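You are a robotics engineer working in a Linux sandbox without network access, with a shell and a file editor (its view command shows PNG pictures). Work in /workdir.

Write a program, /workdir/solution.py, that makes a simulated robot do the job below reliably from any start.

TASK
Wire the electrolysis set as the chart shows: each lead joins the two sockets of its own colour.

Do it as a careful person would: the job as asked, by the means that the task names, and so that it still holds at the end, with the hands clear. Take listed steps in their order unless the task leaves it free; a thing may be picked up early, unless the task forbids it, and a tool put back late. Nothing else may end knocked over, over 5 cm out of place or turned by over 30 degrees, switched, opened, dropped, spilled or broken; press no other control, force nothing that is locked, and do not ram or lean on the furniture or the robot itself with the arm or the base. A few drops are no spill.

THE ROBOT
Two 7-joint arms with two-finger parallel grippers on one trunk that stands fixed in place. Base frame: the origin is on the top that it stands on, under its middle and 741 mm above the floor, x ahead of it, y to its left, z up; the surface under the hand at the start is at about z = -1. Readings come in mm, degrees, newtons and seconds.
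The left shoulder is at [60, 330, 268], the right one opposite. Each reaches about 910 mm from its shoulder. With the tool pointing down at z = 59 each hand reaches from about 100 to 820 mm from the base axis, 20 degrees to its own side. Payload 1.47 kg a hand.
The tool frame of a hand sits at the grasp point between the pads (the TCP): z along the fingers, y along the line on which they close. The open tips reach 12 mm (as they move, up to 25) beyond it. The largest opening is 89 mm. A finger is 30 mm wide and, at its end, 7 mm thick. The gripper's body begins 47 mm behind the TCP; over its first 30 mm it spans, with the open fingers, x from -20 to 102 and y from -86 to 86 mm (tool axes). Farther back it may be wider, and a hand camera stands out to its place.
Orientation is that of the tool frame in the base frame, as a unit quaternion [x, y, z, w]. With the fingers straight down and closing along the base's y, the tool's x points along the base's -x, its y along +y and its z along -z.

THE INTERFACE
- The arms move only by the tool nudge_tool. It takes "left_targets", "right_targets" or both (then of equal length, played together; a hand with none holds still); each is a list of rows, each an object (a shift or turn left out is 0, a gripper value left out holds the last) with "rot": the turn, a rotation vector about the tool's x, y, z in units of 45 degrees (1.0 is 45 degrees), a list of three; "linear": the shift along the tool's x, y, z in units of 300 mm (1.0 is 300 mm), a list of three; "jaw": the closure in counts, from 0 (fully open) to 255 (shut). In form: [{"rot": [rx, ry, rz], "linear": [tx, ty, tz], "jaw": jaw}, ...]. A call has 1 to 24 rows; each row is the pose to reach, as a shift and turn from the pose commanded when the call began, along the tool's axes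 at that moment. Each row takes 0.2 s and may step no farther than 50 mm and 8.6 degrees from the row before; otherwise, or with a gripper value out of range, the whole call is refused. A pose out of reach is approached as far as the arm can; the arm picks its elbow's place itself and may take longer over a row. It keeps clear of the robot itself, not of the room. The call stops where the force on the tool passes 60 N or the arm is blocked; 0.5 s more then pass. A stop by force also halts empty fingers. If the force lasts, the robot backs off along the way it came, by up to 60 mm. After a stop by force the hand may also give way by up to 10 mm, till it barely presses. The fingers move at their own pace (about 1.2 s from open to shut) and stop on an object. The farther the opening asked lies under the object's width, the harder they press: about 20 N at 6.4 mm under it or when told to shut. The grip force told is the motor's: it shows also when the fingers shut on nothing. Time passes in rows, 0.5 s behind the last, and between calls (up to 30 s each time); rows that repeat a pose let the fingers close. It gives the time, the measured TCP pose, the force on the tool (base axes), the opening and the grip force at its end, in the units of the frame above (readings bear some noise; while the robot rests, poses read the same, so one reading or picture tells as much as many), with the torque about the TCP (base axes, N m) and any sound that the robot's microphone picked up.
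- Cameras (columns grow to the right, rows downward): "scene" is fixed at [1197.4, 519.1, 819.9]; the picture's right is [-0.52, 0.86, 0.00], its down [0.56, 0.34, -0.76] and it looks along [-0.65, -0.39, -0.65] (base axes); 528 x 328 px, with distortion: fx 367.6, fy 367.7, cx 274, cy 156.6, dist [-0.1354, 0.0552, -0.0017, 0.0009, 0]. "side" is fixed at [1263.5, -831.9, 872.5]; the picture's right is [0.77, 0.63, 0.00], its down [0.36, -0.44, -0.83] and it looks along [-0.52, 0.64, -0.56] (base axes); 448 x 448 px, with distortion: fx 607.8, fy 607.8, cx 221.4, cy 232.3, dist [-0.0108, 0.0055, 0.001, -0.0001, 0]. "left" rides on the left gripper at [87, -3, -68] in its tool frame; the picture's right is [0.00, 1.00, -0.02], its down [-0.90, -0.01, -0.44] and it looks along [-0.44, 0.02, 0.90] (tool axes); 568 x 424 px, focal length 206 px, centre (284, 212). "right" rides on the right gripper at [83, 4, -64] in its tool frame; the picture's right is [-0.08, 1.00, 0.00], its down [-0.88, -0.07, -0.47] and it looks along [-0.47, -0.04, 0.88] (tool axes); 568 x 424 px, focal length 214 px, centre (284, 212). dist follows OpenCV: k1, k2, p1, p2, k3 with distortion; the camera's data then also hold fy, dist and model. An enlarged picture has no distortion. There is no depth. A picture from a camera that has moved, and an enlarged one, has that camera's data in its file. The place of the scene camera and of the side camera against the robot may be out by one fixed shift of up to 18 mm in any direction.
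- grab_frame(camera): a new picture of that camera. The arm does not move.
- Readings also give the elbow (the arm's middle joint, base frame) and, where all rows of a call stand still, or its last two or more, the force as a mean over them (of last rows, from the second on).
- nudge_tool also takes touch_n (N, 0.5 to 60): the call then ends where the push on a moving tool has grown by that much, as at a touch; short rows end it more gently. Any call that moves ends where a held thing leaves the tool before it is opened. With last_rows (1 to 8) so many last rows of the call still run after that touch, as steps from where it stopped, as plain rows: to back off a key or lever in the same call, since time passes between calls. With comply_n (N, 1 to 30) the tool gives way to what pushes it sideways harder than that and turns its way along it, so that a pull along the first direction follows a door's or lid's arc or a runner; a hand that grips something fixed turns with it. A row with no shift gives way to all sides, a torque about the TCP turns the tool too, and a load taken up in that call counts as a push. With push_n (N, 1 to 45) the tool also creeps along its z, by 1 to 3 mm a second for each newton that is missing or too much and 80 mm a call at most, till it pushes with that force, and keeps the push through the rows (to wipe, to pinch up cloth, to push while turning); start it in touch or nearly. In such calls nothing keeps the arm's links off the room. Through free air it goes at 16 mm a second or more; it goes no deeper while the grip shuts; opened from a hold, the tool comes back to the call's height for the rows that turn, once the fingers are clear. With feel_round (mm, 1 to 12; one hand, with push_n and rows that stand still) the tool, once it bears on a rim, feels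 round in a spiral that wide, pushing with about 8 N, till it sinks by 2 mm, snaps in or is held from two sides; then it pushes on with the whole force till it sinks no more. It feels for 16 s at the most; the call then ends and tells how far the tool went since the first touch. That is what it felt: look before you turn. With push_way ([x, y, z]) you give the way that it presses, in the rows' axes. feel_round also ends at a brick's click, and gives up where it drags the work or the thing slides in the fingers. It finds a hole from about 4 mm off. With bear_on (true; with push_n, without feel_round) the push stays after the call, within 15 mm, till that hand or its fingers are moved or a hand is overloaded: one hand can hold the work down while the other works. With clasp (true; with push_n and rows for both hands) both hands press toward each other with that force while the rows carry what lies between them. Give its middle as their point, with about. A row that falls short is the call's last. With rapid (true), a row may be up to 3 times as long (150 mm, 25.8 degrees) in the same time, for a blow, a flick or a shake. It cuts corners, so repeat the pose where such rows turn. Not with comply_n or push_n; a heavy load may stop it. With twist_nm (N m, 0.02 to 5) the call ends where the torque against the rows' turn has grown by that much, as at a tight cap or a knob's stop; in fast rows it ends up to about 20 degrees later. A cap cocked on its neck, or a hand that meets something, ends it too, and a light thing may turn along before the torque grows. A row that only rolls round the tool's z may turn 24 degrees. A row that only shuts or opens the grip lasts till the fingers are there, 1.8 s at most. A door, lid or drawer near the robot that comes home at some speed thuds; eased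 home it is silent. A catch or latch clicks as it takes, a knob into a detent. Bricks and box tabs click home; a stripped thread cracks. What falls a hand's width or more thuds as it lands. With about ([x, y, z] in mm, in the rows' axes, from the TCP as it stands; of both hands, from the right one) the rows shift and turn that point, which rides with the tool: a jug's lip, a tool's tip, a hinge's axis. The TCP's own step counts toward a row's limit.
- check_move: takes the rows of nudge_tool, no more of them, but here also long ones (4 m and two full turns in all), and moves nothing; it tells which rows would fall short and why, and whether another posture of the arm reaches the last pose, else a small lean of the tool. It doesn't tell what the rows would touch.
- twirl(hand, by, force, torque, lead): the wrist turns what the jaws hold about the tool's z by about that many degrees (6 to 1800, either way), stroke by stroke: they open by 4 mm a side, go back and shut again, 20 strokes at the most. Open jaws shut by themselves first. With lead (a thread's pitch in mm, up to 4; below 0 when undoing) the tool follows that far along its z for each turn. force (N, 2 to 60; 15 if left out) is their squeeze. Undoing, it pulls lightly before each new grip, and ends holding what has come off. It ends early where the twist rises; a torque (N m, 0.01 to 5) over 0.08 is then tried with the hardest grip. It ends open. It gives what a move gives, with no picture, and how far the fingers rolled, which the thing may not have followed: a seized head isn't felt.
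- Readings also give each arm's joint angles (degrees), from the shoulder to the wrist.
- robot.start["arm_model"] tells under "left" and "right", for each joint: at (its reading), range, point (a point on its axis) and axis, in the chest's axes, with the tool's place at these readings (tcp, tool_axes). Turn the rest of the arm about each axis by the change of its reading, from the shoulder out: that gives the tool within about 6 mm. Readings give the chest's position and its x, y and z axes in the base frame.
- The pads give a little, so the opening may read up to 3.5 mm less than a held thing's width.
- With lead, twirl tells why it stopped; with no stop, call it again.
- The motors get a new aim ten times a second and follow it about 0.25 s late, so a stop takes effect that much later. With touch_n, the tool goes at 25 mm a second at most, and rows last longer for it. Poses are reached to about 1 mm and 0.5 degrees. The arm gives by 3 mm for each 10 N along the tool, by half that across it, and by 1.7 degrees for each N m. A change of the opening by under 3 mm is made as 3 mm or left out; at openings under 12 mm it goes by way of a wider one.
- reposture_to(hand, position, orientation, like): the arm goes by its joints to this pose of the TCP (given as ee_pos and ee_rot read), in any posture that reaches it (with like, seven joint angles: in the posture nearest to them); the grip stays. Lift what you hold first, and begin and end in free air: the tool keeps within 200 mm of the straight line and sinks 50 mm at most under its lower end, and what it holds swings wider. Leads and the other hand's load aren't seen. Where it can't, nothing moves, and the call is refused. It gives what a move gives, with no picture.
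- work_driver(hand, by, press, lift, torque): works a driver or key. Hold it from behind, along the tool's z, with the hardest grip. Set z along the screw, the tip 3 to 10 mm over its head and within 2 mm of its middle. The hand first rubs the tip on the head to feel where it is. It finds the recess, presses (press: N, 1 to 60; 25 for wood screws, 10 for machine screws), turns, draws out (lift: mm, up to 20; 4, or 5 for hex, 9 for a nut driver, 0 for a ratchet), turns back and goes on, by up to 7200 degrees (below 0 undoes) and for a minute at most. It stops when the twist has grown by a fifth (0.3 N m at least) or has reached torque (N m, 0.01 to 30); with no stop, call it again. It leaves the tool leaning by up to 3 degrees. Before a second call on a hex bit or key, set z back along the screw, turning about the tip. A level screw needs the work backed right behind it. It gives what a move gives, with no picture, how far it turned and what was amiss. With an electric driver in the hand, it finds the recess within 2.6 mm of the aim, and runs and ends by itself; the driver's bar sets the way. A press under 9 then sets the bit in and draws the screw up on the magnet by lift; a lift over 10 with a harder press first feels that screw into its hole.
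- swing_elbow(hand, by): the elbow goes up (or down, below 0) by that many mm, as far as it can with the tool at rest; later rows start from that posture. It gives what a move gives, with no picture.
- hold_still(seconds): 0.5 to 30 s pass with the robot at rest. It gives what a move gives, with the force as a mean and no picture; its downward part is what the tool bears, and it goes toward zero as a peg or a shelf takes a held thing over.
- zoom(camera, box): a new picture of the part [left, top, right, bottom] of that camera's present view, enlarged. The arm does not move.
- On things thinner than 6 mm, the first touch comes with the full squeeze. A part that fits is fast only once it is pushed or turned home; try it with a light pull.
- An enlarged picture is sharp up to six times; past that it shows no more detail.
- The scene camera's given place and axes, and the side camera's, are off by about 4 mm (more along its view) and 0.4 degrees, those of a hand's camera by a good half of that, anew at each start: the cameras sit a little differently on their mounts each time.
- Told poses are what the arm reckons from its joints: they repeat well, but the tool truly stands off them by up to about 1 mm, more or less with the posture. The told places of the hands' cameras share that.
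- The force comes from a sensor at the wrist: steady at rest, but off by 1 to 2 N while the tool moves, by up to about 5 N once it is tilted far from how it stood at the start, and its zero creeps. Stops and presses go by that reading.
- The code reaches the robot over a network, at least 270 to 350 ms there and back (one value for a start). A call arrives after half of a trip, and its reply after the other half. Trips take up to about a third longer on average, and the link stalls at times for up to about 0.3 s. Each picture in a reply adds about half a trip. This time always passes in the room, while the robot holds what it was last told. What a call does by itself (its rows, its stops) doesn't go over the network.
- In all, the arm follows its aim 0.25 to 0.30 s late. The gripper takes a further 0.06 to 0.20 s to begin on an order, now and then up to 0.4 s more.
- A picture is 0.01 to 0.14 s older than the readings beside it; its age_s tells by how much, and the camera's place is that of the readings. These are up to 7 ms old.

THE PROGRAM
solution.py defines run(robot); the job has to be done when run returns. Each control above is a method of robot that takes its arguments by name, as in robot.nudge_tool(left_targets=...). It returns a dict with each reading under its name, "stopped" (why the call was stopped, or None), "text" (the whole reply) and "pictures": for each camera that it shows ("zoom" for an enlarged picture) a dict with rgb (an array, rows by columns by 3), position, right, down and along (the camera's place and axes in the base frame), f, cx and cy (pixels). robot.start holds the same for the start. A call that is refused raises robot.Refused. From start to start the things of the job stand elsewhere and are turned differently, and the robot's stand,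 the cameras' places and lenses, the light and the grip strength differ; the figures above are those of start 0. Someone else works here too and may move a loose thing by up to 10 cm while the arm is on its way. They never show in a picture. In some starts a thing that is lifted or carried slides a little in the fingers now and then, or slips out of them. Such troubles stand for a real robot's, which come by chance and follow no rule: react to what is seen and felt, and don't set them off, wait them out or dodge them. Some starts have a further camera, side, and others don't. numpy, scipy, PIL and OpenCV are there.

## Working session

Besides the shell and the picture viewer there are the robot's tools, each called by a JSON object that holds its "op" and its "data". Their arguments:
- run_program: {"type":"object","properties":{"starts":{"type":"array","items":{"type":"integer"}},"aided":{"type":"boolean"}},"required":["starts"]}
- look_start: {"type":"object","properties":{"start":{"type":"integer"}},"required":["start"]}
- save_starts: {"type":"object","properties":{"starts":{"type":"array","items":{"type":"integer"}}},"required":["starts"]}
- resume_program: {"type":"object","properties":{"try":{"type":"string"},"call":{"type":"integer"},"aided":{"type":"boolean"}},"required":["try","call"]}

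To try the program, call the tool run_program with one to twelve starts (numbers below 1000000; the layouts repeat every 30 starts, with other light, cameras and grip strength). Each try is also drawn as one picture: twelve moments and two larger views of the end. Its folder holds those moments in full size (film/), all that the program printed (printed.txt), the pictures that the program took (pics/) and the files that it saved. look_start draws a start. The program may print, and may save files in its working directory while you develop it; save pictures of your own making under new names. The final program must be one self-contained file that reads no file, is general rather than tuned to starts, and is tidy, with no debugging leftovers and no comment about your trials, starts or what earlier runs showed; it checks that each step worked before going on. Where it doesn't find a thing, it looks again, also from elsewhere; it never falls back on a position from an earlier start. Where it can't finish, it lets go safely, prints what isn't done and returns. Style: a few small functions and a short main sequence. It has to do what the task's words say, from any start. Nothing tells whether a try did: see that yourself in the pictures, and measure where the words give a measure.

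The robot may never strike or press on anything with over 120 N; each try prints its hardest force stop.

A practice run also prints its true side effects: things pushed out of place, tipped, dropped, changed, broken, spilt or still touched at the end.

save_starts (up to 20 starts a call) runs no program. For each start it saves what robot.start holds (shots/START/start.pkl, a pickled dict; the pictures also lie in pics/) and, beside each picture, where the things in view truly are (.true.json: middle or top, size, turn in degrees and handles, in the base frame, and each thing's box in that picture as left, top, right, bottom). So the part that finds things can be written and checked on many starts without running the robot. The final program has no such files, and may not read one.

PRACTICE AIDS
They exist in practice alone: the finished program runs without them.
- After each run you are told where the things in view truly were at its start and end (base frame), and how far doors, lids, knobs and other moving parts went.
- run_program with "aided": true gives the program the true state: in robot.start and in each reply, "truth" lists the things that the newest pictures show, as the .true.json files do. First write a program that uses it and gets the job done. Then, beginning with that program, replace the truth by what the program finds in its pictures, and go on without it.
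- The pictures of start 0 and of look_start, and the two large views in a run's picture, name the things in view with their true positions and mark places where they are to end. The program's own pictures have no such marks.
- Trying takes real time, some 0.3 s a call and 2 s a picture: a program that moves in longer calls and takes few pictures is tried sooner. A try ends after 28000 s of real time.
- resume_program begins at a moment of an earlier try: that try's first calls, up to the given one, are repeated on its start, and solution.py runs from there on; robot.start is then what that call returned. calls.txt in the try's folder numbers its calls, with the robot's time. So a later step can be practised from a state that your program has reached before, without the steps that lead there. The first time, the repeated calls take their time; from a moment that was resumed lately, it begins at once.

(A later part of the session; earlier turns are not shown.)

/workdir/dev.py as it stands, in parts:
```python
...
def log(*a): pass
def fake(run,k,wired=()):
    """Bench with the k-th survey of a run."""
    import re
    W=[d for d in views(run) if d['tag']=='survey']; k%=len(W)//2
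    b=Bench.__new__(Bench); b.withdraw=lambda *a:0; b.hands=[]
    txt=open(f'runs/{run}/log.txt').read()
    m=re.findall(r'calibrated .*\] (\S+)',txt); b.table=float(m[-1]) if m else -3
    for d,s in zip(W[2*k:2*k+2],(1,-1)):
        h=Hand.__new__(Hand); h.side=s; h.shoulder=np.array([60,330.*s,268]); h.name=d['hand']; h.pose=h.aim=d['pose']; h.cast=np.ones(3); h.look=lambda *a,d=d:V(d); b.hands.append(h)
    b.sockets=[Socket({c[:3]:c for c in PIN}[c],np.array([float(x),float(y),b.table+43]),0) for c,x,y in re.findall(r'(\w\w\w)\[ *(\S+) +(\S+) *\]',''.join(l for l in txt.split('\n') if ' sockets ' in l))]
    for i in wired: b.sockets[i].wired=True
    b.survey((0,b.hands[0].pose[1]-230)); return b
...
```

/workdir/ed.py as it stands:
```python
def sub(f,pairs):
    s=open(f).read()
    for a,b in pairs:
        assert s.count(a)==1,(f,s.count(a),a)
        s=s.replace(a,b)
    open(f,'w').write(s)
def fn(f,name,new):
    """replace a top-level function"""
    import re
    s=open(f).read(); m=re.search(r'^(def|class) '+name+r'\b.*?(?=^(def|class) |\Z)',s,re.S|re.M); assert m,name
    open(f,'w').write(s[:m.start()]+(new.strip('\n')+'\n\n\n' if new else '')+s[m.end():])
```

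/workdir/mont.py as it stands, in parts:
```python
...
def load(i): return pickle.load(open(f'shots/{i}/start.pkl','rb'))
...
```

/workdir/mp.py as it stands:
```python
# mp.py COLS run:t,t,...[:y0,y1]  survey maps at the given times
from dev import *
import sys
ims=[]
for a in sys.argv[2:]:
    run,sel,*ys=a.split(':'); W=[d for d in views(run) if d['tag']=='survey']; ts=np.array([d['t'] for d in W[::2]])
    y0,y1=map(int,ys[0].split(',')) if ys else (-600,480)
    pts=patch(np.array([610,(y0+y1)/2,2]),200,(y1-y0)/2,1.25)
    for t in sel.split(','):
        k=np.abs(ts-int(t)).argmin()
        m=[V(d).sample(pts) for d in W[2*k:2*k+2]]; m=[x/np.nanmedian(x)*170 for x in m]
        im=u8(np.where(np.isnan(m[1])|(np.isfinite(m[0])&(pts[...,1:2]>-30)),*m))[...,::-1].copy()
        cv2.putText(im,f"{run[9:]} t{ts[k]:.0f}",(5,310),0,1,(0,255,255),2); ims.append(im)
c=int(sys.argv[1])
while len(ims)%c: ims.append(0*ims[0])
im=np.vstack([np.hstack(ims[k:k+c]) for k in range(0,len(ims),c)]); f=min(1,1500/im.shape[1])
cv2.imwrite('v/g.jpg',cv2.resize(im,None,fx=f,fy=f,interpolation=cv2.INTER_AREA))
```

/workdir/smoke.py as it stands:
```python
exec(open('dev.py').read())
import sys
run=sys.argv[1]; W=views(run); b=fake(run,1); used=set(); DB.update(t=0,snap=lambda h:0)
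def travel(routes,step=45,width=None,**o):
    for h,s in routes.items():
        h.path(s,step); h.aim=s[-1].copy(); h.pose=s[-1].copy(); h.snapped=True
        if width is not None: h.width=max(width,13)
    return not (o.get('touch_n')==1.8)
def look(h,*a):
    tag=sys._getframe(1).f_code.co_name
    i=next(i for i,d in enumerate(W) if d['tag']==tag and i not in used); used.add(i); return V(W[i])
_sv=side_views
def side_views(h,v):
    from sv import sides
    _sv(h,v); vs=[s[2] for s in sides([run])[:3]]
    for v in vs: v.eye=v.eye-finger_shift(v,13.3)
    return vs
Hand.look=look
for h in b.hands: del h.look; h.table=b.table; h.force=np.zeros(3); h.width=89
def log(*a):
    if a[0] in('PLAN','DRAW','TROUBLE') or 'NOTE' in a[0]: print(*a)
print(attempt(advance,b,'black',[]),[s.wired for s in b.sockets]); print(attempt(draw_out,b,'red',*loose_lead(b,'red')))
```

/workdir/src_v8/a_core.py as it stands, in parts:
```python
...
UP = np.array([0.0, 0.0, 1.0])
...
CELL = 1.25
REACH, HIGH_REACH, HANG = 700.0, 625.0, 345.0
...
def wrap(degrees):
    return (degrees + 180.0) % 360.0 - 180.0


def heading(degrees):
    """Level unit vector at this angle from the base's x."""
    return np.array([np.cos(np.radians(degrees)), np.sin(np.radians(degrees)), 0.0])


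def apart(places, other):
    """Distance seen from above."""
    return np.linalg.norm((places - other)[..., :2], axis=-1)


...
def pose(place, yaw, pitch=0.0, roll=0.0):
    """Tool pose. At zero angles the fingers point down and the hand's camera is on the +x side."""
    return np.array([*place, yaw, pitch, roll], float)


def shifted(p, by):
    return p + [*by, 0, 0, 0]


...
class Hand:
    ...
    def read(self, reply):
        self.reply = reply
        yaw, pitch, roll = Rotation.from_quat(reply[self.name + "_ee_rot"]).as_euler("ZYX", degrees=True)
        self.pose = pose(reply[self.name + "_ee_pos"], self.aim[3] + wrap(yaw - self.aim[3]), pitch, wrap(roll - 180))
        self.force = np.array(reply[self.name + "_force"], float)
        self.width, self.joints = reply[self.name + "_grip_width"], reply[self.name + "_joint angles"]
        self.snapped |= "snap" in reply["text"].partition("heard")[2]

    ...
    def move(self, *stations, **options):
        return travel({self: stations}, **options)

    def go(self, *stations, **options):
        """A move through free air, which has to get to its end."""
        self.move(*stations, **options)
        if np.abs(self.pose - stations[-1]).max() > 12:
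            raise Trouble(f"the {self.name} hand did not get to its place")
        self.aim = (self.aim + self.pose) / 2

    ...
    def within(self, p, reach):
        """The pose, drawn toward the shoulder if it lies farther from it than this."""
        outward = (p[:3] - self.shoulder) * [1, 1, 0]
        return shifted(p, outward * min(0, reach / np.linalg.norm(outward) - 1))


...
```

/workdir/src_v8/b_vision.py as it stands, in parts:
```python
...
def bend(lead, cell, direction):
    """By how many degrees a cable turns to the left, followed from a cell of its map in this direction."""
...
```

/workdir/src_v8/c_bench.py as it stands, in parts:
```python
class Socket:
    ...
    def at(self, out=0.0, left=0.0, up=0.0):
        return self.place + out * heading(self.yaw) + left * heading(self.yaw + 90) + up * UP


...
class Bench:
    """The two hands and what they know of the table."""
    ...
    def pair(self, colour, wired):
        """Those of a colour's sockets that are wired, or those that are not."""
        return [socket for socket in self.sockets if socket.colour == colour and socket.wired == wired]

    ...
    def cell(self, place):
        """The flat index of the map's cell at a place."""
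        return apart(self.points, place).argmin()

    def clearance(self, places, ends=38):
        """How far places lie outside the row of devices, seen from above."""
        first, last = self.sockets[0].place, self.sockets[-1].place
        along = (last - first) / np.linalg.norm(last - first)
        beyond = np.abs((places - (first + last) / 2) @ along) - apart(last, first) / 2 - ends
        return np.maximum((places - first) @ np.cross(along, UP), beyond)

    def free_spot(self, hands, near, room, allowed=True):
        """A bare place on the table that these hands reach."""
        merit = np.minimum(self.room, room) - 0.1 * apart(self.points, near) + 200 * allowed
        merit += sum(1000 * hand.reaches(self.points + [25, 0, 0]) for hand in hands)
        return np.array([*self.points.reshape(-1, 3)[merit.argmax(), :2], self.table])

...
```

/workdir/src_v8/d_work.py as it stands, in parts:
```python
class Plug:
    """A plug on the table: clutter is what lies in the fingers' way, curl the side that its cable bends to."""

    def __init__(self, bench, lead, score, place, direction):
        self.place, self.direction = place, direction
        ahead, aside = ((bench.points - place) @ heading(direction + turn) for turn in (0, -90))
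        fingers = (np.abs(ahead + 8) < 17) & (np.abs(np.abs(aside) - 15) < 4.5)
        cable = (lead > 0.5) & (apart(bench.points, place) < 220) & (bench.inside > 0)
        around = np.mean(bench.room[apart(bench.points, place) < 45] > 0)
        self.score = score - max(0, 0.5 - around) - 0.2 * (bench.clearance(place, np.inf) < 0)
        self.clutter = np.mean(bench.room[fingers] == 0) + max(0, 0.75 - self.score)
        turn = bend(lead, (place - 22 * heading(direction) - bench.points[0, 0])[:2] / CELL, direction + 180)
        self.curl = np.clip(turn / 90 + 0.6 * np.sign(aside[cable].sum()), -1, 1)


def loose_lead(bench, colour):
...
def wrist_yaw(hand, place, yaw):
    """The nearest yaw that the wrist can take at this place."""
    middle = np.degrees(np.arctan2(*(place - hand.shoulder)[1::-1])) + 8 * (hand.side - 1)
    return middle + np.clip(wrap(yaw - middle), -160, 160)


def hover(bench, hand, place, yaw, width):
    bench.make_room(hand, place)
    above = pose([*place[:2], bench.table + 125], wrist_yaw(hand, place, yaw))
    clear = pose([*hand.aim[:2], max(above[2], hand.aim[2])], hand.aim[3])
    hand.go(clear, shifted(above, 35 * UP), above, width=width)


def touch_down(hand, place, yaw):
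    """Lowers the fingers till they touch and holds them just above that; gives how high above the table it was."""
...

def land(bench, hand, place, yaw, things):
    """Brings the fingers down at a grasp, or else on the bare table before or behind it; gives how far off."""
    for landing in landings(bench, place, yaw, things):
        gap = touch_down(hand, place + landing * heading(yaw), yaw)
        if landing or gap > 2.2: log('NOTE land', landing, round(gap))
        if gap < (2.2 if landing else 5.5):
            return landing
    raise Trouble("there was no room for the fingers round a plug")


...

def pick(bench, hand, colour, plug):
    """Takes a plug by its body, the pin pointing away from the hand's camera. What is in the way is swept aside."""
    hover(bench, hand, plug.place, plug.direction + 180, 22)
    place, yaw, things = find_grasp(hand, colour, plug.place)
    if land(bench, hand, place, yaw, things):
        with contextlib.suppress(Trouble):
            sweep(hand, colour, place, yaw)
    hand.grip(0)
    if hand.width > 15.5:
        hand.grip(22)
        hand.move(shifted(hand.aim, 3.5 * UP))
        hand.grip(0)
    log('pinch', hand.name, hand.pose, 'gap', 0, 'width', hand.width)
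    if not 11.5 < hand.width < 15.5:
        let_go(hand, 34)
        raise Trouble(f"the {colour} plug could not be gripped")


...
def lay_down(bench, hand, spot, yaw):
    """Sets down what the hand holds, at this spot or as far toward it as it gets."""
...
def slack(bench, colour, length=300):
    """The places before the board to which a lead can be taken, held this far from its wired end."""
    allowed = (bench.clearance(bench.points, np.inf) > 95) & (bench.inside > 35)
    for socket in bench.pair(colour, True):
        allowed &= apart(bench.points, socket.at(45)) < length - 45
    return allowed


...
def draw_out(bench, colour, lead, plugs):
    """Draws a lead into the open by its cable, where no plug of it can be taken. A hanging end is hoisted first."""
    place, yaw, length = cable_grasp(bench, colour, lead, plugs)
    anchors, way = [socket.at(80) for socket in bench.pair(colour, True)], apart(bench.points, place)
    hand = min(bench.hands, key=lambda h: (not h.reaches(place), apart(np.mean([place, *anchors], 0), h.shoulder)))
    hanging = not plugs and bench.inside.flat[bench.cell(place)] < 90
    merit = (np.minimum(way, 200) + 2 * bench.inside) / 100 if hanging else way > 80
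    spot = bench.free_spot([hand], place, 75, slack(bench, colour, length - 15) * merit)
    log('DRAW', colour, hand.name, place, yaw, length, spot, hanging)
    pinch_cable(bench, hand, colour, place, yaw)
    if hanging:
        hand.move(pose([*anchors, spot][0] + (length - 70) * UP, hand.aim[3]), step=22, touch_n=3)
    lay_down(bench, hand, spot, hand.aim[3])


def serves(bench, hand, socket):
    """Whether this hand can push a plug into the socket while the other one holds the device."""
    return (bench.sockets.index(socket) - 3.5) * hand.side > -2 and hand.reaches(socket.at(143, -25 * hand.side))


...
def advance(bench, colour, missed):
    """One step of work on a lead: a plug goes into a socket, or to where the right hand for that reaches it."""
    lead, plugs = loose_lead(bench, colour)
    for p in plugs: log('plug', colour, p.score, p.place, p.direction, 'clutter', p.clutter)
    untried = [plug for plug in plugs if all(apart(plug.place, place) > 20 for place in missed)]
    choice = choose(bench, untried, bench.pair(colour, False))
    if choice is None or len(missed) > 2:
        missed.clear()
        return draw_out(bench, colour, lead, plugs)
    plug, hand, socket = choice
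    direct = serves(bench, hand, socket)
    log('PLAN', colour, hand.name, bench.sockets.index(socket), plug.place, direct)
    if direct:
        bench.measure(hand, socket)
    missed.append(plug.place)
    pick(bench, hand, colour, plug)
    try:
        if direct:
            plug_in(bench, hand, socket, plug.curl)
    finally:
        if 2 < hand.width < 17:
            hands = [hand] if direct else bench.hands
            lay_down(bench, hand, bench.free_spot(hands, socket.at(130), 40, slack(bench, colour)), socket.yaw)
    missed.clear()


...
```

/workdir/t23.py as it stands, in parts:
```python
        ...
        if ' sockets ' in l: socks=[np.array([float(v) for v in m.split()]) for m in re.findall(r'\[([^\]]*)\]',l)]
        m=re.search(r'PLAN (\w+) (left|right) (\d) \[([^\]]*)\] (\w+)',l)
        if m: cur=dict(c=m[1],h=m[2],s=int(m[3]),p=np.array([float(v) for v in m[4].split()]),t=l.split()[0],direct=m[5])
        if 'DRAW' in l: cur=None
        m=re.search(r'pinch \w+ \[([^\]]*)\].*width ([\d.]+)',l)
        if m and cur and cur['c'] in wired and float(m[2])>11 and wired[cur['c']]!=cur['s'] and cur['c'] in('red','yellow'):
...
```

View /workdir/v/g.jpg

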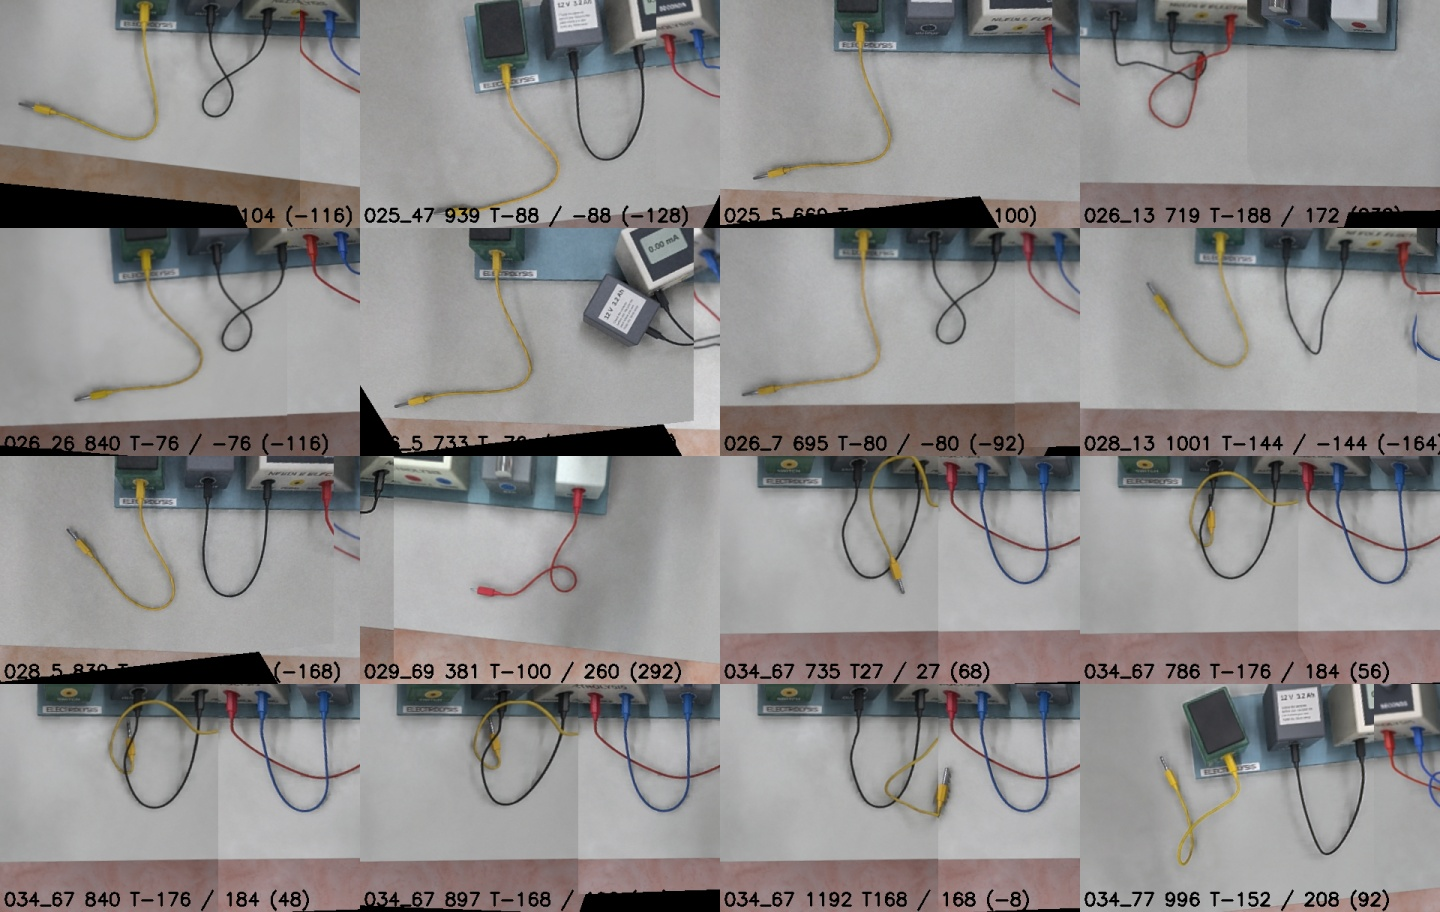

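```bash
cd /workdir && cat > t24.py <<'E'
exec(open('dev.py').read())
import re,sys
rows=[]
for d in sorted(sum([glob.glob('runs/'+a) for a in sys.argv[1:]],[])):
    L=open(d+'/log.txt').read().split('\n'); cur=tail=None
    try: b=fake(d[5:],1)
    except Exception as e: continue
    for i,l in enumerate(L):
        m=re.search(r'PLAN (\w+) (left|right) (\d) \[([^\]]*)\] (\w+)',l)
        if m:
            new=dict(c=m[1],h=m[2],s=int(m[3]),p=np.array([float(v) for v in m[4].split()]),t=l.split()[0])
            if tail and tail['ok'] and new['c']==cur['c']:
                s=b.sockets[cur['s']]; edge=max(k for k in range(100,420) if b.inside.flat[b.cell(s.at(k))]>0)
                f=lambda p:((p-s.place)@heading(s.yaw),(p-s.place)@heading(s.yaw+90))
                rows.append((b.inside.flat[b.cell(new['p'])],d[5:].replace('start',''),cur['c'][:3],cur['s'],'curl %.1f pick %4.0f edge %d'%(tail['curl'],tail['yaw'],edge),'spot %4.0f %4.0f'%f(tail['p']),'got %4.0f %4.0f'%f(new['p'])))
            tail=None; cur=new
        if 'DRAW' in l and tail and tail['ok']: rows.append((-1,d[5:],cur['c'],cur['s'],tail['curl'],tail['yaw'],l[6:])); tail=None
        m=re.search(r'pinch \w+ \[([^\]]*)\]',l)
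        if m: yaw=float(m[1].split()[3])
        m=re.search(r' tail \[([^\]]*)\] (\S+)',l)
        if m: tail=dict(p=np.array([float(v) for v in m[1].split()]+[0]),curl=float(m[2]),ok=False,yaw=yaw)
        if ' push ' in l and l.endswith('True') and tail: tail['ok']=True
print(len(rows))
for r in sorted(rows,key=lambda r:r[0])[:32]: print('%4.0f'%r[0],*r[1:])
for c in('bla','red','blu','yel'):
    g=[float(r[6].split()[1]) for r in rows if r[2]==c]; print(c,np.percentile(g,[0,25,50,75,90,100]))
E
python3 t24.py '029*' '032*' '034*'
```

```text
126
  -1 029_start40 black 1 1.0 35.6 DRAW black right [663.8 -16.2   4.8] 17.77 250.7 [641.2 -97.5  -2.2]
  -1 029_start54 yellow 0 1.0 71.9 DRAW yellow right [ 713.8 -203.8    3.6] -13.87 260.0 [ 663.8 -271.2   -3.4]
  -1 032_start85 red 7 -1.0 20.3 DRAW red left [466.2 172.5  -0.9] 46.34 249.52 [590.  243.8  -7.9] False
  -1 034_start67 yellow 3 -1.0 103.9 DRAW yellow right [633.8 -30.    2. ] -8.12 200.3 [ 528.8 -165.    -5. ] True
  -1 034_start88 blue 6 -1.0 -3.9 DRAW blue left [527.5 201.2   2.5] -47.49 249.69 [643.8 280.   -4.5] False
  41 032_61 blu 5 curl 1.0 pick  -32 edge 230 spot  136  231 got  210  159
  43 032_66 red 7 curl -1.0 pick  108 edge 208 spot   85 -236 got  170 -154
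  43 029_40 red 7 curl -1.0 pick  112 edge 267 spot  140 -228 got  238 -132
  52 034_72 red 7 curl -1.0 pick    4 edge 277 spot  136 -232 got  220 -182
  59 034_88 yel 3 curl -1.0 pick   64 edge 236 spot  100 -209 got  178 -233
  63 032_66 yel 0 curl 1.0 pick   84 edge 253 spot  175  209 got  210   65
  71 029_44 red 7 curl -1.0 pick   60 edge 261 spot  148 -224 got  208 -169
  73 032_66 bla 2 curl -1.0 pick   84 edge 235 spot  119 -248 got  170 -118
  78 034_67 bla 2 curl -1.0 pick   96 edge 249 spot   97  -44 got  188  -45
  81 034_65 bla 1 curl 1.0 pick    8 edge 252 spot  140  230 got  193  167
  84 032_75 yel 3 curl -1.0 pick   64 edge 275 spot  155 -216 got  192 -215
  84 029_69 red 7 curl -1.0 pick  116 edge 236 spot  122 -241 got  152 -154
  84 034_75 yel 3 curl -1.0 pick   64 edge 275 spot  153 -218 got  192 -218
  90 034_73 red 7 curl -1.0 pick   84 edge 251 spot  122 -240 got  174 -212
  92 034_72 yel 0 curl 1.0 pick   60 edge 236 spot  131  243 got  172  107
  94 034_77 blu 6 curl -1.0 pick  -24 edge 236 spot  125 -160 got  171 -116
  94 034_67 red 7 curl -1.0 pick   80 edge 241 spot  138 -232 got  164 -127
  94 034_62 blu 6 curl -1.0 pick   40 edge 243 spot  206 -156 got  176 -115
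  96 032_76 bla 2 curl 1.0 pick   88 edge 253 spot  123  165 got  170  140
  97 034_72 bla 2 curl -1.0 pick   60 edge 253 spot   96  -22 got  158 -111
  98 032_68 red 4 curl 1.0 pick   52 edge 228 spot  160  201 got  151  111
  99 034_65 red 7 curl -1.0 pick   72 edge 265 spot  132 -230 got  175 -220
 100 034_73 yel 0 curl 1.0 pick   88 edge 260 spot  124  244 got  178  113
 100 029_69 yel 0 curl 1.0 pick  108 edge 227 spot  162  215 got  152   94
 102 034_73 blu 5 curl 1.0 pick   68 edge 254 spot  135   88 got  169  122
 103 032_66 blu 5 curl 1.0 pick   92 edge 224 spot  115  112 got  140   50
 103 032_68 yel 0 curl 1.0 pick   92 edge 252 spot  131  233 got  170   83
bla [ 62. 115. 139. 151. 170. 226.]Traceback (most recent call last):
  File "/workdir/t24.py", line 26, in <module>
    g=[float(r[6].split()[1]) for r in rows if r[2]==c]; print(c,np.percentile(g,[0,25,50,75,90,100]))
       ~~~~~^^^^^^^^^^^^^^^^^
ValueError: could not convert string to float: 'red'
```

```bash
cd /workdir && python3 -c "
import cv2,numpy as np
a=cv2.imread('runs/034_start67/film/07_611s.png'); b=cv2.imread('runs/034_start67/film/06_436s.png'); print(a.shape)
h,w=a.shape[:2]
f=lambda a:cv2.resize(a[:int(h*.8),:int(w*.55)],None,fx=2.2*528/w,fy=2.2*528/w,interpolation=cv2.INTER_CUBIC)
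cv2.imwrite('v/g.jpg',np.hstack([f(a),f(b)]))
"; awk '$1==-1 && $2>597 && $2<622' runs/034_start67/joints.txt | cut -d' ' -f2-8
```

```text
(400, 640, 3)
597.6 611.5 -439.1 21.0 103.9 -0.3 0.2
611.4 611.1 -439.9 339.7 103.9 -0.3 0.2
615.1 527.9 -262.1 340.4 -0.3 0.0 0.2
620.1 534.1 -48.0 93.8 -0.6 9.4 -0.2
621.1 534.8 -35.7 83.1 -0.7 10.1 -0.1
```

View /workdir/v/g.jpg

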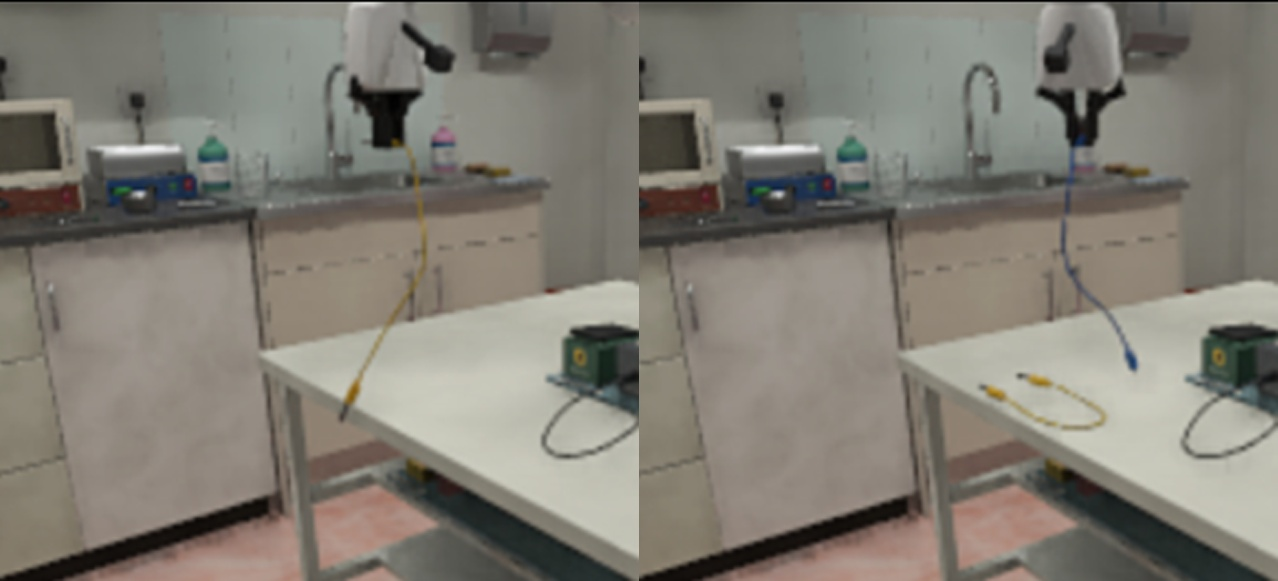

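```bash
cd /workdir && cat kin.py; python3 - <<'E'
import pickle,numpy as np,glob
np.set_printoptions(precision=1,suppress=True)
s=pickle.load(open(glob.glob('/workdir/shots/0/start.pkl')[0],'rb'))
m=s['arm_model']['right']
print(m)
E
cat runs/034_*/joints.txt | awk '$5>330 {d=sqrt(($3-60)^2+($4-330*$1)^2); if(d>615) print d,$0}' | cut -d' ' -f1-16 | head -12
```

```text
import pickle,numpy as np
from scipy.spatial.transform import Rotation as Rot
AM=pickle.load(open('shots/0/start.pkl','rb'))['arm_model']
def fk(side,q):
    m=AM[side];R=Rot.identity();t=np.zeros(3);pts=[];ax=[]
    for a0,p,a,qq in zip(m['at'],m['point'],m['axis'],q):
        p=np.array(p);a=np.array(a)
        pts.append(R.apply(p)+t);ax.append(R.apply(a))
        D=Rot.from_rotvec(a*np.radians(qq-a0))
        t=t+R.apply(p-D.apply(p));R=R*D
    pts.append(R.apply(m['tcp'])+t)
    return np.array(pts)+[0,0,268.1],np.array(ax),R.apply(m['tool_axes'])
if __name__=='__main__':
    np.set_printoptions(precision=0,suppress=True)
    print(fk('left',[50.2, 7.8, 6.0, 124.1, 45.6, 25.3, -72.0])[0])
    print(fk('right',[82.1, 15.9, -72.7, 143.0, 27.3, 35.2, -12.8])[0])
{'at': [35.99, -11.51, 2.31, 107.05, 0.45, 84.47, -141.69], 'range': [[-175.0, 175.0], [-116.0, 118.0], [-175.0, 175.0], [-3.0, 181.0], [-175.0, 175.0], [-95.0, 178.0], [-175.0, 175.0]], 'point': [[60.0, -330.0, 0.0], [60.0, -330.0, 0.0], [12.7, -364.4, 287.1], [53.0, -332.5, 297.6], [326.4, -116.5, 341.7], [326.4, -116.5, 341.7], [386.1, -69.5, 244.7]], 'axis': [[0.0, 0.0, 1.0], [-0.5877, 0.8091, 0.0], [-0.1615, -0.1173, 0.9799], [-0.6191, 0.7853, -0.008], [0.7821, 0.6156, -0.0965], [-0.6185, 0.7858, -0.0001], [-0.0001, -0.0002, -1.0]], 'slides': [False, False, False, False, False, False, False], 'tcp': [386.1, -69.5, 94.9], 'tool_axes': [[-1.0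, 0.0017, 0.0001], [0.0017, 1.0, -0.0002], [-0.0001, -0.0002, -1.0]]}
624.326 1 97.8 561.1 -42.4 340.9 6.9 0.0 -0.5 35.4 35.9 2.1 48.1 -0.9 95.7 43.9
623.47 -1 682.7 675.3 -229.4 338.7 96.2 -0.1 -0.1 0.6 36.3 17.2 48.9 -10.1 95.8 -82.7
621.853 -1 688.0 586.0 1.7 339.3 7.2 -0.4 0.1 28.1 34.9 8.0 50.3 -4.6 94.8 27.0
623.518 1 100.9 515.3 -96.0 339.2 1.4 -0.1 0.2 40.7 36.0 4.8 48.3 -3.1 95.9 45.7
623.256 1 271.6 673.0 217.4 339.8 111.9 0.4 0.3 13.3 36.2 -6.2 47.9 4.0 96.1 120.7
624.619 -1 747.9 682.4 -382.6 338.9 87.6 -0.2 0.2 -8.3 37.0 6.9 46.8 -4.0 96.7 -90.8
623.86 -1 101.4 534.1 75.5 339.9 104.0 0.4 -0.3 29.5 37.4 23.0 47.9 -14.2 96.7 -57.6
617.873 1 342.3 638.1 111.9 340.6 72.0 0.5 0.1 23.9 34.1 -6.4 51.2 4.0 94.9 91.0
624.52 1 346.7 556.6 -48.7 341.1 -0.5 0.1 -0.0 33.9 37.0 7.1 46.4 -4.2 96.9 38.7
625.936 -1 533.4 521.1 93.3 340.9 -1.3 0.0 0.1 35.4 37.7 15.1 45.9 -9.2 97.1 47.5
625.929 -1 700.4 670.3 -469.0 339.3 80.3 0.0 0.0 -14.3 37.0 3.1 46.6 -1.9 96.5 -92.5
625.794 1 99.8 490.7 -124.0 340.1 -0.6 0.5 -0.2 46.8 37.4 -1.0 45.7 1.0 97.1 45.5
```

```bash
cd /workdir && cat ed.py mk.sh fin.sh; cat /tmp/x_resume.py; grep -n "within\|HIGH_REACH\|REACH\|HANG" src/*.py | cut -c1-170; awk '{print}' runs/034_start67/calls.txt | awk -F'[ :]+' '{print}' | grep -n -E " (68[0-9]|69[0-3])\.[0-9] " | cut -c1-140; grep calibrated runs/034_start67/log.txt
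```

```text
def sub(f,pairs):
    s=open(f).read()
    for a,b in pairs:
        assert s.count(a)==1,(f,s.count(a),a)
        s=s.replace(a,b)
    open(f,'w').write(s)
def fn(f,name,new):
    """replace a top-level function"""
    import re
    s=open(f).read(); m=re.search(r'^(def|class) '+name+r'\b.*?(?=^(def|class) |\Z)',s,re.S|re.M); assert m,name
    open(f,'w').write(s[:m.start()]+(new.strip('\n')+'\n\n\n' if new else '')+s[m.end():])
cat src/[a-z]_*.py src/debug.py $1 > solution.py && python3 -m py_compile solution.py
cat src/[a-z]_*.py | grep -v "\blog('\|DB\[" | python3 -c "import sys;print(sys.stdin.read().rstrip())" > solution.py && python3 -m py_compile solution.py


def _find(self, x):
    t = self.hands[0].robot.start['time_s']
    if t < 800: row, yaw = [(456, -243), (453, -141), (450, -52), (449, -6), (447, 41), (445, 87), (443, 176), (440, 278)], 2
    else: row, yaw = [(491, -286), (474, -183), (459, -93), (451, -46), (443, 2), (438, 48), (423, 137), (406, 241)], 10
    self.sockets = [Socket(c, np.array([*p, self.table + 42.5]), yaw) for c, p in zip('yellow black black yellow red blue blue red'.split(), row)]
    for i, s in enumerate(self.sockets): s.wired = s.home = i != 3
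    log('sockets', *[f'{s.colour[:3]}{s.place[:2].round()}' for s in self.sockets])
Bench.find_sockets = _find
STEPS = 3
src/a_core.py:20:REACH, HIGH_REACH, HANG = 700.0, 625.0, 345.0
src/a_core.py:167:        return apart(places, self.shoulder) < REACH
src/a_core.py:169:    def within(self, p, reach):
src/c_bench.py:39:        travel({h: [h.within(shifted(h.aim, (190 - h.aim[2]) * UP), REACH - 25)] for h in hands if h.aim[2] < 180})
src/d_work.py:151:    allowed &= apart(bench.points - overhang, hand.shoulder) < HIGH_REACH
src/d_work.py:156:    carry(bench, hand, hand.within(pose([*hand.aim[:2], hand.table + HANG], hand.aim[3]), HIGH_REACH))
src/d_work.py:158:    hand.go(hand.within(pose(spot - overhang + HANG * UP, socket.yaw), HIGH_REACH), step=18)
src/d_work.py:198:            goal = hand.within(shifted(start, 22 * step * heading((5 + 4 * step) * hand.side)), REACH)
src/exp5.py:7:        goal = R.within(shifted(start, 22 * step * heading(-(5 + 4 * step))), REACH)
335:335 680.5 s nudge_tool
336:336 682.2 s nudge_tool
337:337 683.8 s nudge_tool
338:338 685.6 s nudge_tool
339:339 687.3 s nudge_tool
340:340 690.6 s nudge_tool
341:341 691.9 s reposture_to
342:342 692.3 s zoom
343:343 692.8 s zoom
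   23 calibrated [ 4.  -0.1 -3. ] -5.4
   36 calibrated [ 1.7 -0.5 -2.7] -5.0
```

```bash
cd /workdir && python3 - <<'E'
from ed import *
sub('src/a_core.py',[("REACH, HIGH_REACH, HANG = 700.0, 625.0, 345.0","REACH, HIGH_REACH, HANG = 700.0, 625.0, 395.0\nARM, WRIST_BACK, WRIST_UP = 628.0, 76.0, 247.0"),
('''    def within(self, p, reach):
        """The pose, drawn toward the shoulder if it lies farther from it than this."""
        outward = (p[:3] - self.shoulder) * [1, 1, 0]
''','''    def within(self, p):
        """The pose, drawn toward the shoulder if the arm does not reach that far at its height."""
        outward = (p[:3] - self.shoulder) * [1, 1, 0]
        reach = WRIST_BACK + np.sqrt(ARM ** 2 - (p[2] + WRIST_UP - self.shoulder[2]) ** 2)
''')])
sub('src/c_bench.py',[("UP), REACH - 25)]","UP))]")])
sub('src/d_work.py',[("hand.table + HANG], hand.aim[3]), HIGH_REACH))","hand.table + HANG], hand.aim[3])))"),
('''    hand.go(hand.within(pose(spot - overhang + HANG * UP, socket.yaw), HIGH_REACH), step=18)
    hand.go(shifted(hand.aim, -60 * UP), waiting, step=18)
''','''    above = pose(spot - overhang + HANG * UP, socket.yaw)
    hand.go(hand.within(above), step=18)
    hand.go(*(hand.within(shifted(above, -drop * UP)) for drop in (50, 110)), waiting, step=18)
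'''),
("* hand.side)), REACH)","* hand.side)))"),
("        hand.move(pose([*anchors, spot][0] + (length - 70) * UP, hand.aim[3]), step=22, touch_n=3)",
 "        sideways = 75 * np.sign(spot[1] - place[1])\n        hand.move(pose([*anchors, spot][0] + (length - 70) * UP, sideways), step=22, touch_n=3)")])
E
cat > /tmp/x_resume.py <<'E'


def _find(self, x):
    row, yaw = [(433,-280),(434,-173),(435,-81),(434,-34),(435,14),(435,61),(437,154),(438,260)], -0.6
    self.sockets = [Socket(c, np.array([*p, self.table + 42.5]), yaw) for c, p in zip('yellow black black yellow red blue blue red'.split(), row)]
    for i, s in enumerate(self.sockets): s.wired = s.home = i != 0 and (i != 3 or self.hands[0].robot.start['time_s'] > 600)
    log('sockets', *[f'{s.colour[:3]}{s.place[:2].round()}' for s in self.sockets])
Bench.find_sockets = _find
STEPS = 4
E
sh mk.sh /tmp/x_resume.py; python3 smoke.py 032_start64;  grep -E " (57[0-7])\.[0-9] " runs/034_start67/calls.txt
```

```text
PLAN black right 2 [625.   95.   -0.4] True
True [False, False, True, False, False, False, False, False]
DRAW red left [562.5  228.75  -0.4 ] -83.64128545040438 259.3564690017586 [567.5  418.75  -7.4 ] False
True
280 574.0 s nudge_tool
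281 576.5 s reposture_to
282 576.9 s zoom
283 577.5 s zoom
```

{"op": "resume_program", "data": {"try": "034_start67", "call": 340}}

```text
start 67: the program ran to its end; ended at 1116 s after 220 calls; force stops 0; side effects: none; picture: runs/035_start67/film.png
truly, at the start (base frame, mm): red lead middle [645.0, 254.0, -2.0]; red plug middle [611.0, 144.0, 1.0], turned 154.0 degrees; red plug middle [601.0, 176.0, 1.0], turned -9.0 degrees; yellow lead middle [623.0, -344.0, 0.0]; yellow plug middle [680.0, -450.0, 1.0], turned -168.0 degrees; yellow plug middle [606.0, -458.0, 1.0], turned -174.0 degrees; blue lead middle [561.0, -337.0, -2.0]; blue plug middle [532.0, -431.0, 1.0], turned 131.0 degrees; blue plug middle [469.0, -410.0, 1.0], turned -44.0 degrees; black lead middle [557.0, 218.0, -3.0]; black plug middle [572.0, 141.0, 1.0], turned -22.0 degrees; black plug middle [555.0, 100.0, 1.0], turned -123.0 degrees; foot switch middle [384.0, -279.0, 36.0], turned 89.0 degrees; battery block middle [385.0, -173.0, 36.0], turned 89.0 degrees; hand electrode middle [388.0, 154.0, 41.0], turned 89.0 degrees; electrolysis unit middle [386.0, -10.0, 46.0], turned 89.0 degrees
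truly, at the end (base frame, mm): red lead middle [523.0, 137.0, 15.0]; red plug middle [445.0, 13.0, 37.0], turned 92.0 degrees; red plug middle [445.0, 259.0, 37.0], turned -94.0 degrees; yellow lead middle [555.0, -156.0, 22.0]; yellow plug middle [600.0, -225.0, 6.0], turned 96.0 degrees; yellow plug middle [436.0, -34.0, 37.0], turned 90.0 degrees; blue lead middle [547.0, 108.0, 16.0]; blue plug middle [446.0, 60.0, 37.0], turned 91.0 degrees; blue plug middle [446.0, 153.0, 37.0], turned -94.0 degrees; black lead middle [537.0, -149.0, 16.0]; black plug middle [443.0, -176.0, 36.0], turned 114.0 degrees; black plug middle [445.0, -82.0, 37.0], turned -98.0 degrees; foot switch middle [383.0, -279.0, 36.0], turned 89.0 degrees; needle dock middle [385.0, 260.0, 65.0], turned 89.0 degrees; hand electrode middle [386.0, 154.0, 41.0], turned 89.0 degrees; battery block middle [381.0, -174.0, 36.0], turned 88.0 degrees
truly, parts that move: teal mailer front wall turns from 90 (shut) to 0 (open) degrees: -0 at the start, -0 to -0 on the way, -0 at the end; teal mailer right front ear turns from 90 (shut) to 0 (open) degrees: -0 at the start, -0 to -0 on the way, -0 at the end
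Setback: a lead caught on something or slipped out of the fingers
Setback: the yellow plug sat badly in the fingers
Setback: the yellow plug sat badly in the fingers
Setback: the yellow plug sat badly in the fingers
Setback: the yellow plug sat badly in the fingers
Setback: the yellow cable could not be gripped
Setback: the yellow plug sat badly in the fingers
Not plugged home at both ends: yellow
```

```bash
cd /workdir && python3 sm.py -a 035_start67; grep -v " view \| push " runs/035_start67/log.txt | grep "held\|DRAW\|covered"| cut -c1-150; python3 mp.py 3 035_start67:$(grep -E "PLAN|DRAW" runs/035_start67/log.txt | awk '{printf "%s,",$1}')1116:-420,120
```

```text
== 035_start67 8 steps
725 DRAW yel r (636,-30) gap0 w3
767 yel r0 (649,-110) gap0 w13 [>> right [ 541. -264. 111. -14. 9. 0.] touch] [>> right [ 558. -267. 73. -8. 2. 0.] touch] [T: a lead caught on something or slipped out of the fingers]
819 yel r0 (545,-248) [land 0 4] gap0 w13 held(-20,19,9) [T: the yellow plug sat badly in the fingers]
874 yel r0 (590,-228) [land 0 4] gap0 w13 held(-21,19,10) [T: the yellow plug sat badly in the fingers plugged 0.0 1.0 1.0 1.0 1.0 1.0 1.0 1.0]
928 yel r0 (550,-264) [land 0 4] gap0 w13 held(-20,23,-4) [T: the yellow plug sat badly in the fingers]
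983 yel r0 (614,-216) [land 0 4] gap0 w13 held(-20,18,11) [T: the yellow plug sat badly in the fingers]
1039 DRAW yel r (596,-245) gap0 w0 [T: the yellow cable could not be gripped]
1059 yel r0 (551,-261) [land 0 4] gap0 w13 held(-21,24,-2) [T: the yellow plug sat badly in the fingers plugged 0.0 1.0 1.0 1.0 1.0 1.0 1.0 1.0]
  725 DRAW yellow right [636.2 -30.    2.1] -7.56 202.29 [ 530.  -166.2   -4.9] True
  850 held 0.0 3.62 [-19.8   0.   19. ] 9
  907 held 0.0 3.76 [-21.    0.   19.2] 10
  960 held 0.0 3.46 [-19.8   0.   22.8] -4
 1018 held 0.0 3.55 [-20.    0.   18.2] 11
 1039 DRAW yellow right [ 596.2 -245.     2.1] -63.43 251.45 [618.8 -51.2  -4.9] False
 1091 held 0.0 3.5 [-20.8   0.   24. ] -2
```

View /workdir/v/g.jpg

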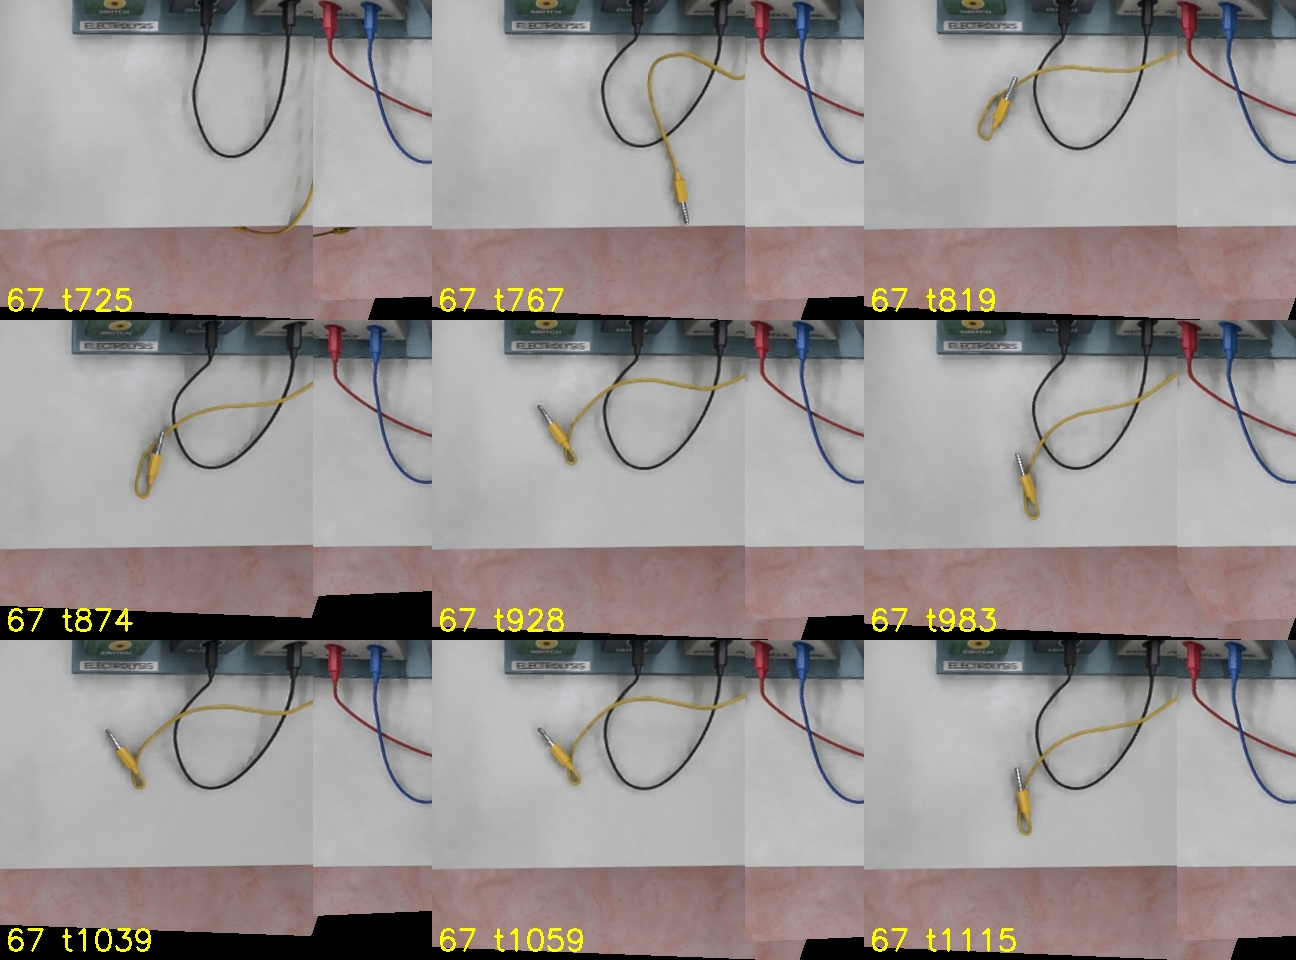

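```bash
cd /workdir && python3 - <<'E'
from ed import *
sub('src/d_work.py',[
('''    """A plug on the table: clutter is what lies in the fingers' way, curl the side that its cable bends to."""
''','''    """A plug on the table. Clutter is what lies in the fingers' way, and curl the side that its cable bends to.

    Its direction is counted on along the cable, so that a loop adds a full turn to it."""
'''),
('''        self.place, self.direction = place, direction
        ahead, aside = ((bench.points - place) @ heading(direction + turn) for turn in (0, -90))
''','''        turn = bend(lead, (place - 22 * heading(direction) - bench.points[0, 0])[:2] / CELL, direction + 180)
        self.place, self.direction = place, wrap(direction + turn) - turn
        ahead, aside = ((bench.points - place) @ heading(way) for way in (direction, direction - 90))
'''),
('''max(0, 0.75 - self.score)
        turn = bend(lead, (place - 22 * heading(direction) - bench.points[0, 0])[:2] / CELL, direction + 180)
''','''max(0, 0.75 - self.score)
'''),
("def land(bench, hand, place, yaw, things):","def land(bench, hand, place, yaw, things, flip):"),
("touch_down(hand, place + landing * heading(yaw), yaw)","touch_down(hand, place + landing * heading(yaw), yaw + flip)"),
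('''def pick(bench, hand, colour, plug):
    """Takes a plug by its body, the pin pointing away from the hand's camera. What is in the way is swept aside."""
    hover(bench, hand, plug.place, plug.direction + 180, 22)''','''def pick(bench, hand, colour, plug, flip=0):
    """Takes a plug by its body, sweeping aside what is in the way. With no flip its pin points away from the camera."""
    hover(bench, hand, plug.place, plug.direction + 180 + flip, 22)'''),
("if land(bench, hand, place, yaw, things):","if land(bench, hand, place, yaw, things, flip):"),
('''def serves(bench''','''def turn_round(bench, hand, plug, socket, turn):
    """Sets a plug down before its socket, turned by as much of this turn as the wrist can make."""
    def cost(flip):
        yaw = wrist_yaw(hand, plug.place, plug.direction + 180 + flip)
        return bench.clearance(plug.place + 115 * heading(yaw)) < 10, turn * yaw

    pick(bench, hand, socket.colour, plug, min((0, 180), key=cost))
    spot = bench.free_spot([hand], socket.at(130), 40, slack(bench, socket.colour, 270))
    lay_down(bench, hand, spot, np.clip(hand.aim[3] + turn - 45 * np.sign(turn), -125, 125))


def serves(bench'''),
('''    direct = serves(bench, hand, socket)
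''','''    for wired in bench.pair(colour, True):
        turn = 180 * np.sign(socket.place[1] - wired.place[1]) - plug.direction
        if apart(socket.place, wired.place) > 150 and abs(wrist_yaw(hand, plug.place, -turn) + turn) > 8:
            log('PLAN', colour, 'turn', 9, plug.place, turn)
            missed.append(plug.place)
            return turn_round(bench, hand, plug, socket, turn)
    direct = serves(bench, hand, socket)
''')])
E
grep -n "direction" src/d_work.py | cut -c1-150
```

```text
6:    Its direction is counted on along the cable, so that a loop adds a full turn to it."""
8:    def __init__(self, bench, lead, score, place, direction):
9:        turn = bend(lead, (place - 22 * heading(direction) - bench.points[0, 0])[:2] / CELL, direction + 180)
10:        self.place, self.direction = place, wrap(direction + turn) - turn
11:        ahead, aside = ((bench.points - place) @ heading(way) for way in (direction, direction - 90))
76:    _, middle, direction = max(found, key=lambda plug: plug[0] - 0.02 * apart(plug[1], near))
77:    leads[colour] *= np.abs((points - middle) @ heading(direction + 90)) > 10.5
78:    return middle - 10.5 * heading(direction), direction + 180, points[np.max(list(leads.values()), 0) > 0.7]
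122:    hover(bench, hand, plug.place, plug.direction + 180 + flip, 22)
178:            if bench.clearance(plug.place - 190 * heading(plug.direction)) < 42}
387:        return 260 - 1.3 * apart(bench.points, plugs[0].place - 50 * heading(plugs[0].direction))
395:    """A free stretch of cable near a lead's loose plug: its place, direction and distance from the wired end."""
410:    direction = np.linalg.svd(near - near.mean(0))[2][0]
411:    return place, np.degrees(np.arctan(direction[1] / (direction[0] + 1e-9))), way.flat[best]
445:        yaw = wrist_yaw(hand, plug.place, plug.direction + 180 + flip)
474:    for p in plugs: log('plug', colour, p.score, p.place, p.direction, 'clutter', p.clutter)
482:        turn = 180 * np.sign(socket.place[1] - wired.place[1]) - plug.direction
```

```bash
cd /workdir && python3 - <<'E'
from ed import *
fn('src/d_work.py','turn_round','''
def unwinding(bench, hand, plug, socket):
    """The turn that a plug needs first, where the wrist's own way round would wind a tight loop into its cable."""
    span = sum(socket.place[1] - wired.place[1] for wired in bench.pair(socket.colour, True))
    yaw = plug.direction - 180 * np.sign(span)
    return -0.8 * yaw if abs(span) > 150 and abs(wrist_yaw(hand, plug.place, yaw) - yaw) > 8 else 0
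''')
sub('src/d_work.py',[
('''def pick(bench, hand, colour, plug, flip=0):
    """Takes a plug by its body, sweeping aside what is in the way. With no flip its pin points away from the camera."""
''','''def pick(bench, hand, colour, plug, turn=0):
    """Takes a plug by its body, sweeping aside what is in the way.

    The pin points away from the hand's camera, unless the other way round leaves more room for a turn to come."""
    usual, flipped = (wrist_yaw(hand, plug.place, plug.direction + way) for way in (180, 0))
    flip = 180 * (turn * flipped < turn * usual and bench.clearance(plug.place + 115 * heading(flipped)) > 10)
'''),
('''    for wired in bench.pair(colour, True):
        turn = 180 * np.sign(socket.place[1] - wired.place[1]) - plug.direction
        if apart(socket.place, wired.place) > 150 and abs(wrist_yaw(hand, plug.place, -turn) + turn) > 8:
            log('PLAN', colour, 'turn', 9, plug.place, turn)
            missed.append(plug.place)
            return turn_round(bench, hand, plug, socket, turn)
    direct = serves(bench, hand, socket)
''','''    turn = unwinding(bench, hand, plug, socket)
    direct = serves(bench, hand, socket) and not turn
'''),
('''    pick(bench, hand, colour, plug)
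    try:
        if direct:''','''    if turn: log('NOTE unwind', round(turn))
    pick(bench, hand, colour, plug, turn)
    try:
        if direct:'''),
('''            hands = [hand] if direct else bench.hands
            lay_down(bench, hand, bench.free_spot(hands, socket.at(130), 40, slack(bench, colour)), socket.yaw)
''','''            hands = [hand] if serves(bench, hand, socket) else bench.hands
            yaw = np.clip(hand.aim[3] + turn, -125, 125) if turn else socket.yaw
            lay_down(bench, hand, bench.free_spot(hands, socket.at(130), 40, slack(bench, colour)), yaw)
''')])
E
sh mk.sh /tmp/x_resume.py; python3 smoke.py 032_start64; grep -E " (86[89]|87[0-5])\.[0-9] " runs/035_start67/calls.txt;  grep -E " (76[3-9])\.[0-9] " runs/035_start67/calls.txt
```

```text
PLAN black right 2 [625.   95.   -0.4] True
True [False, False, True, False, False, False, False, False]
DRAW red left [562.5  228.75  -0.4 ] -83.64128545040438 259.35646900175857 [567.5  418.75  -7.4 ] False
True
424 869.3 s nudge_tool
425 870.9 s nudge_tool
426 873.6 s nudge_tool
427 873.9 s zoom
428 874.4 s zoom
373 763.8 s nudge_tool
374 766.7 s nudge_tool
375 767.1 s zoom
376 767.6 s zoom
```

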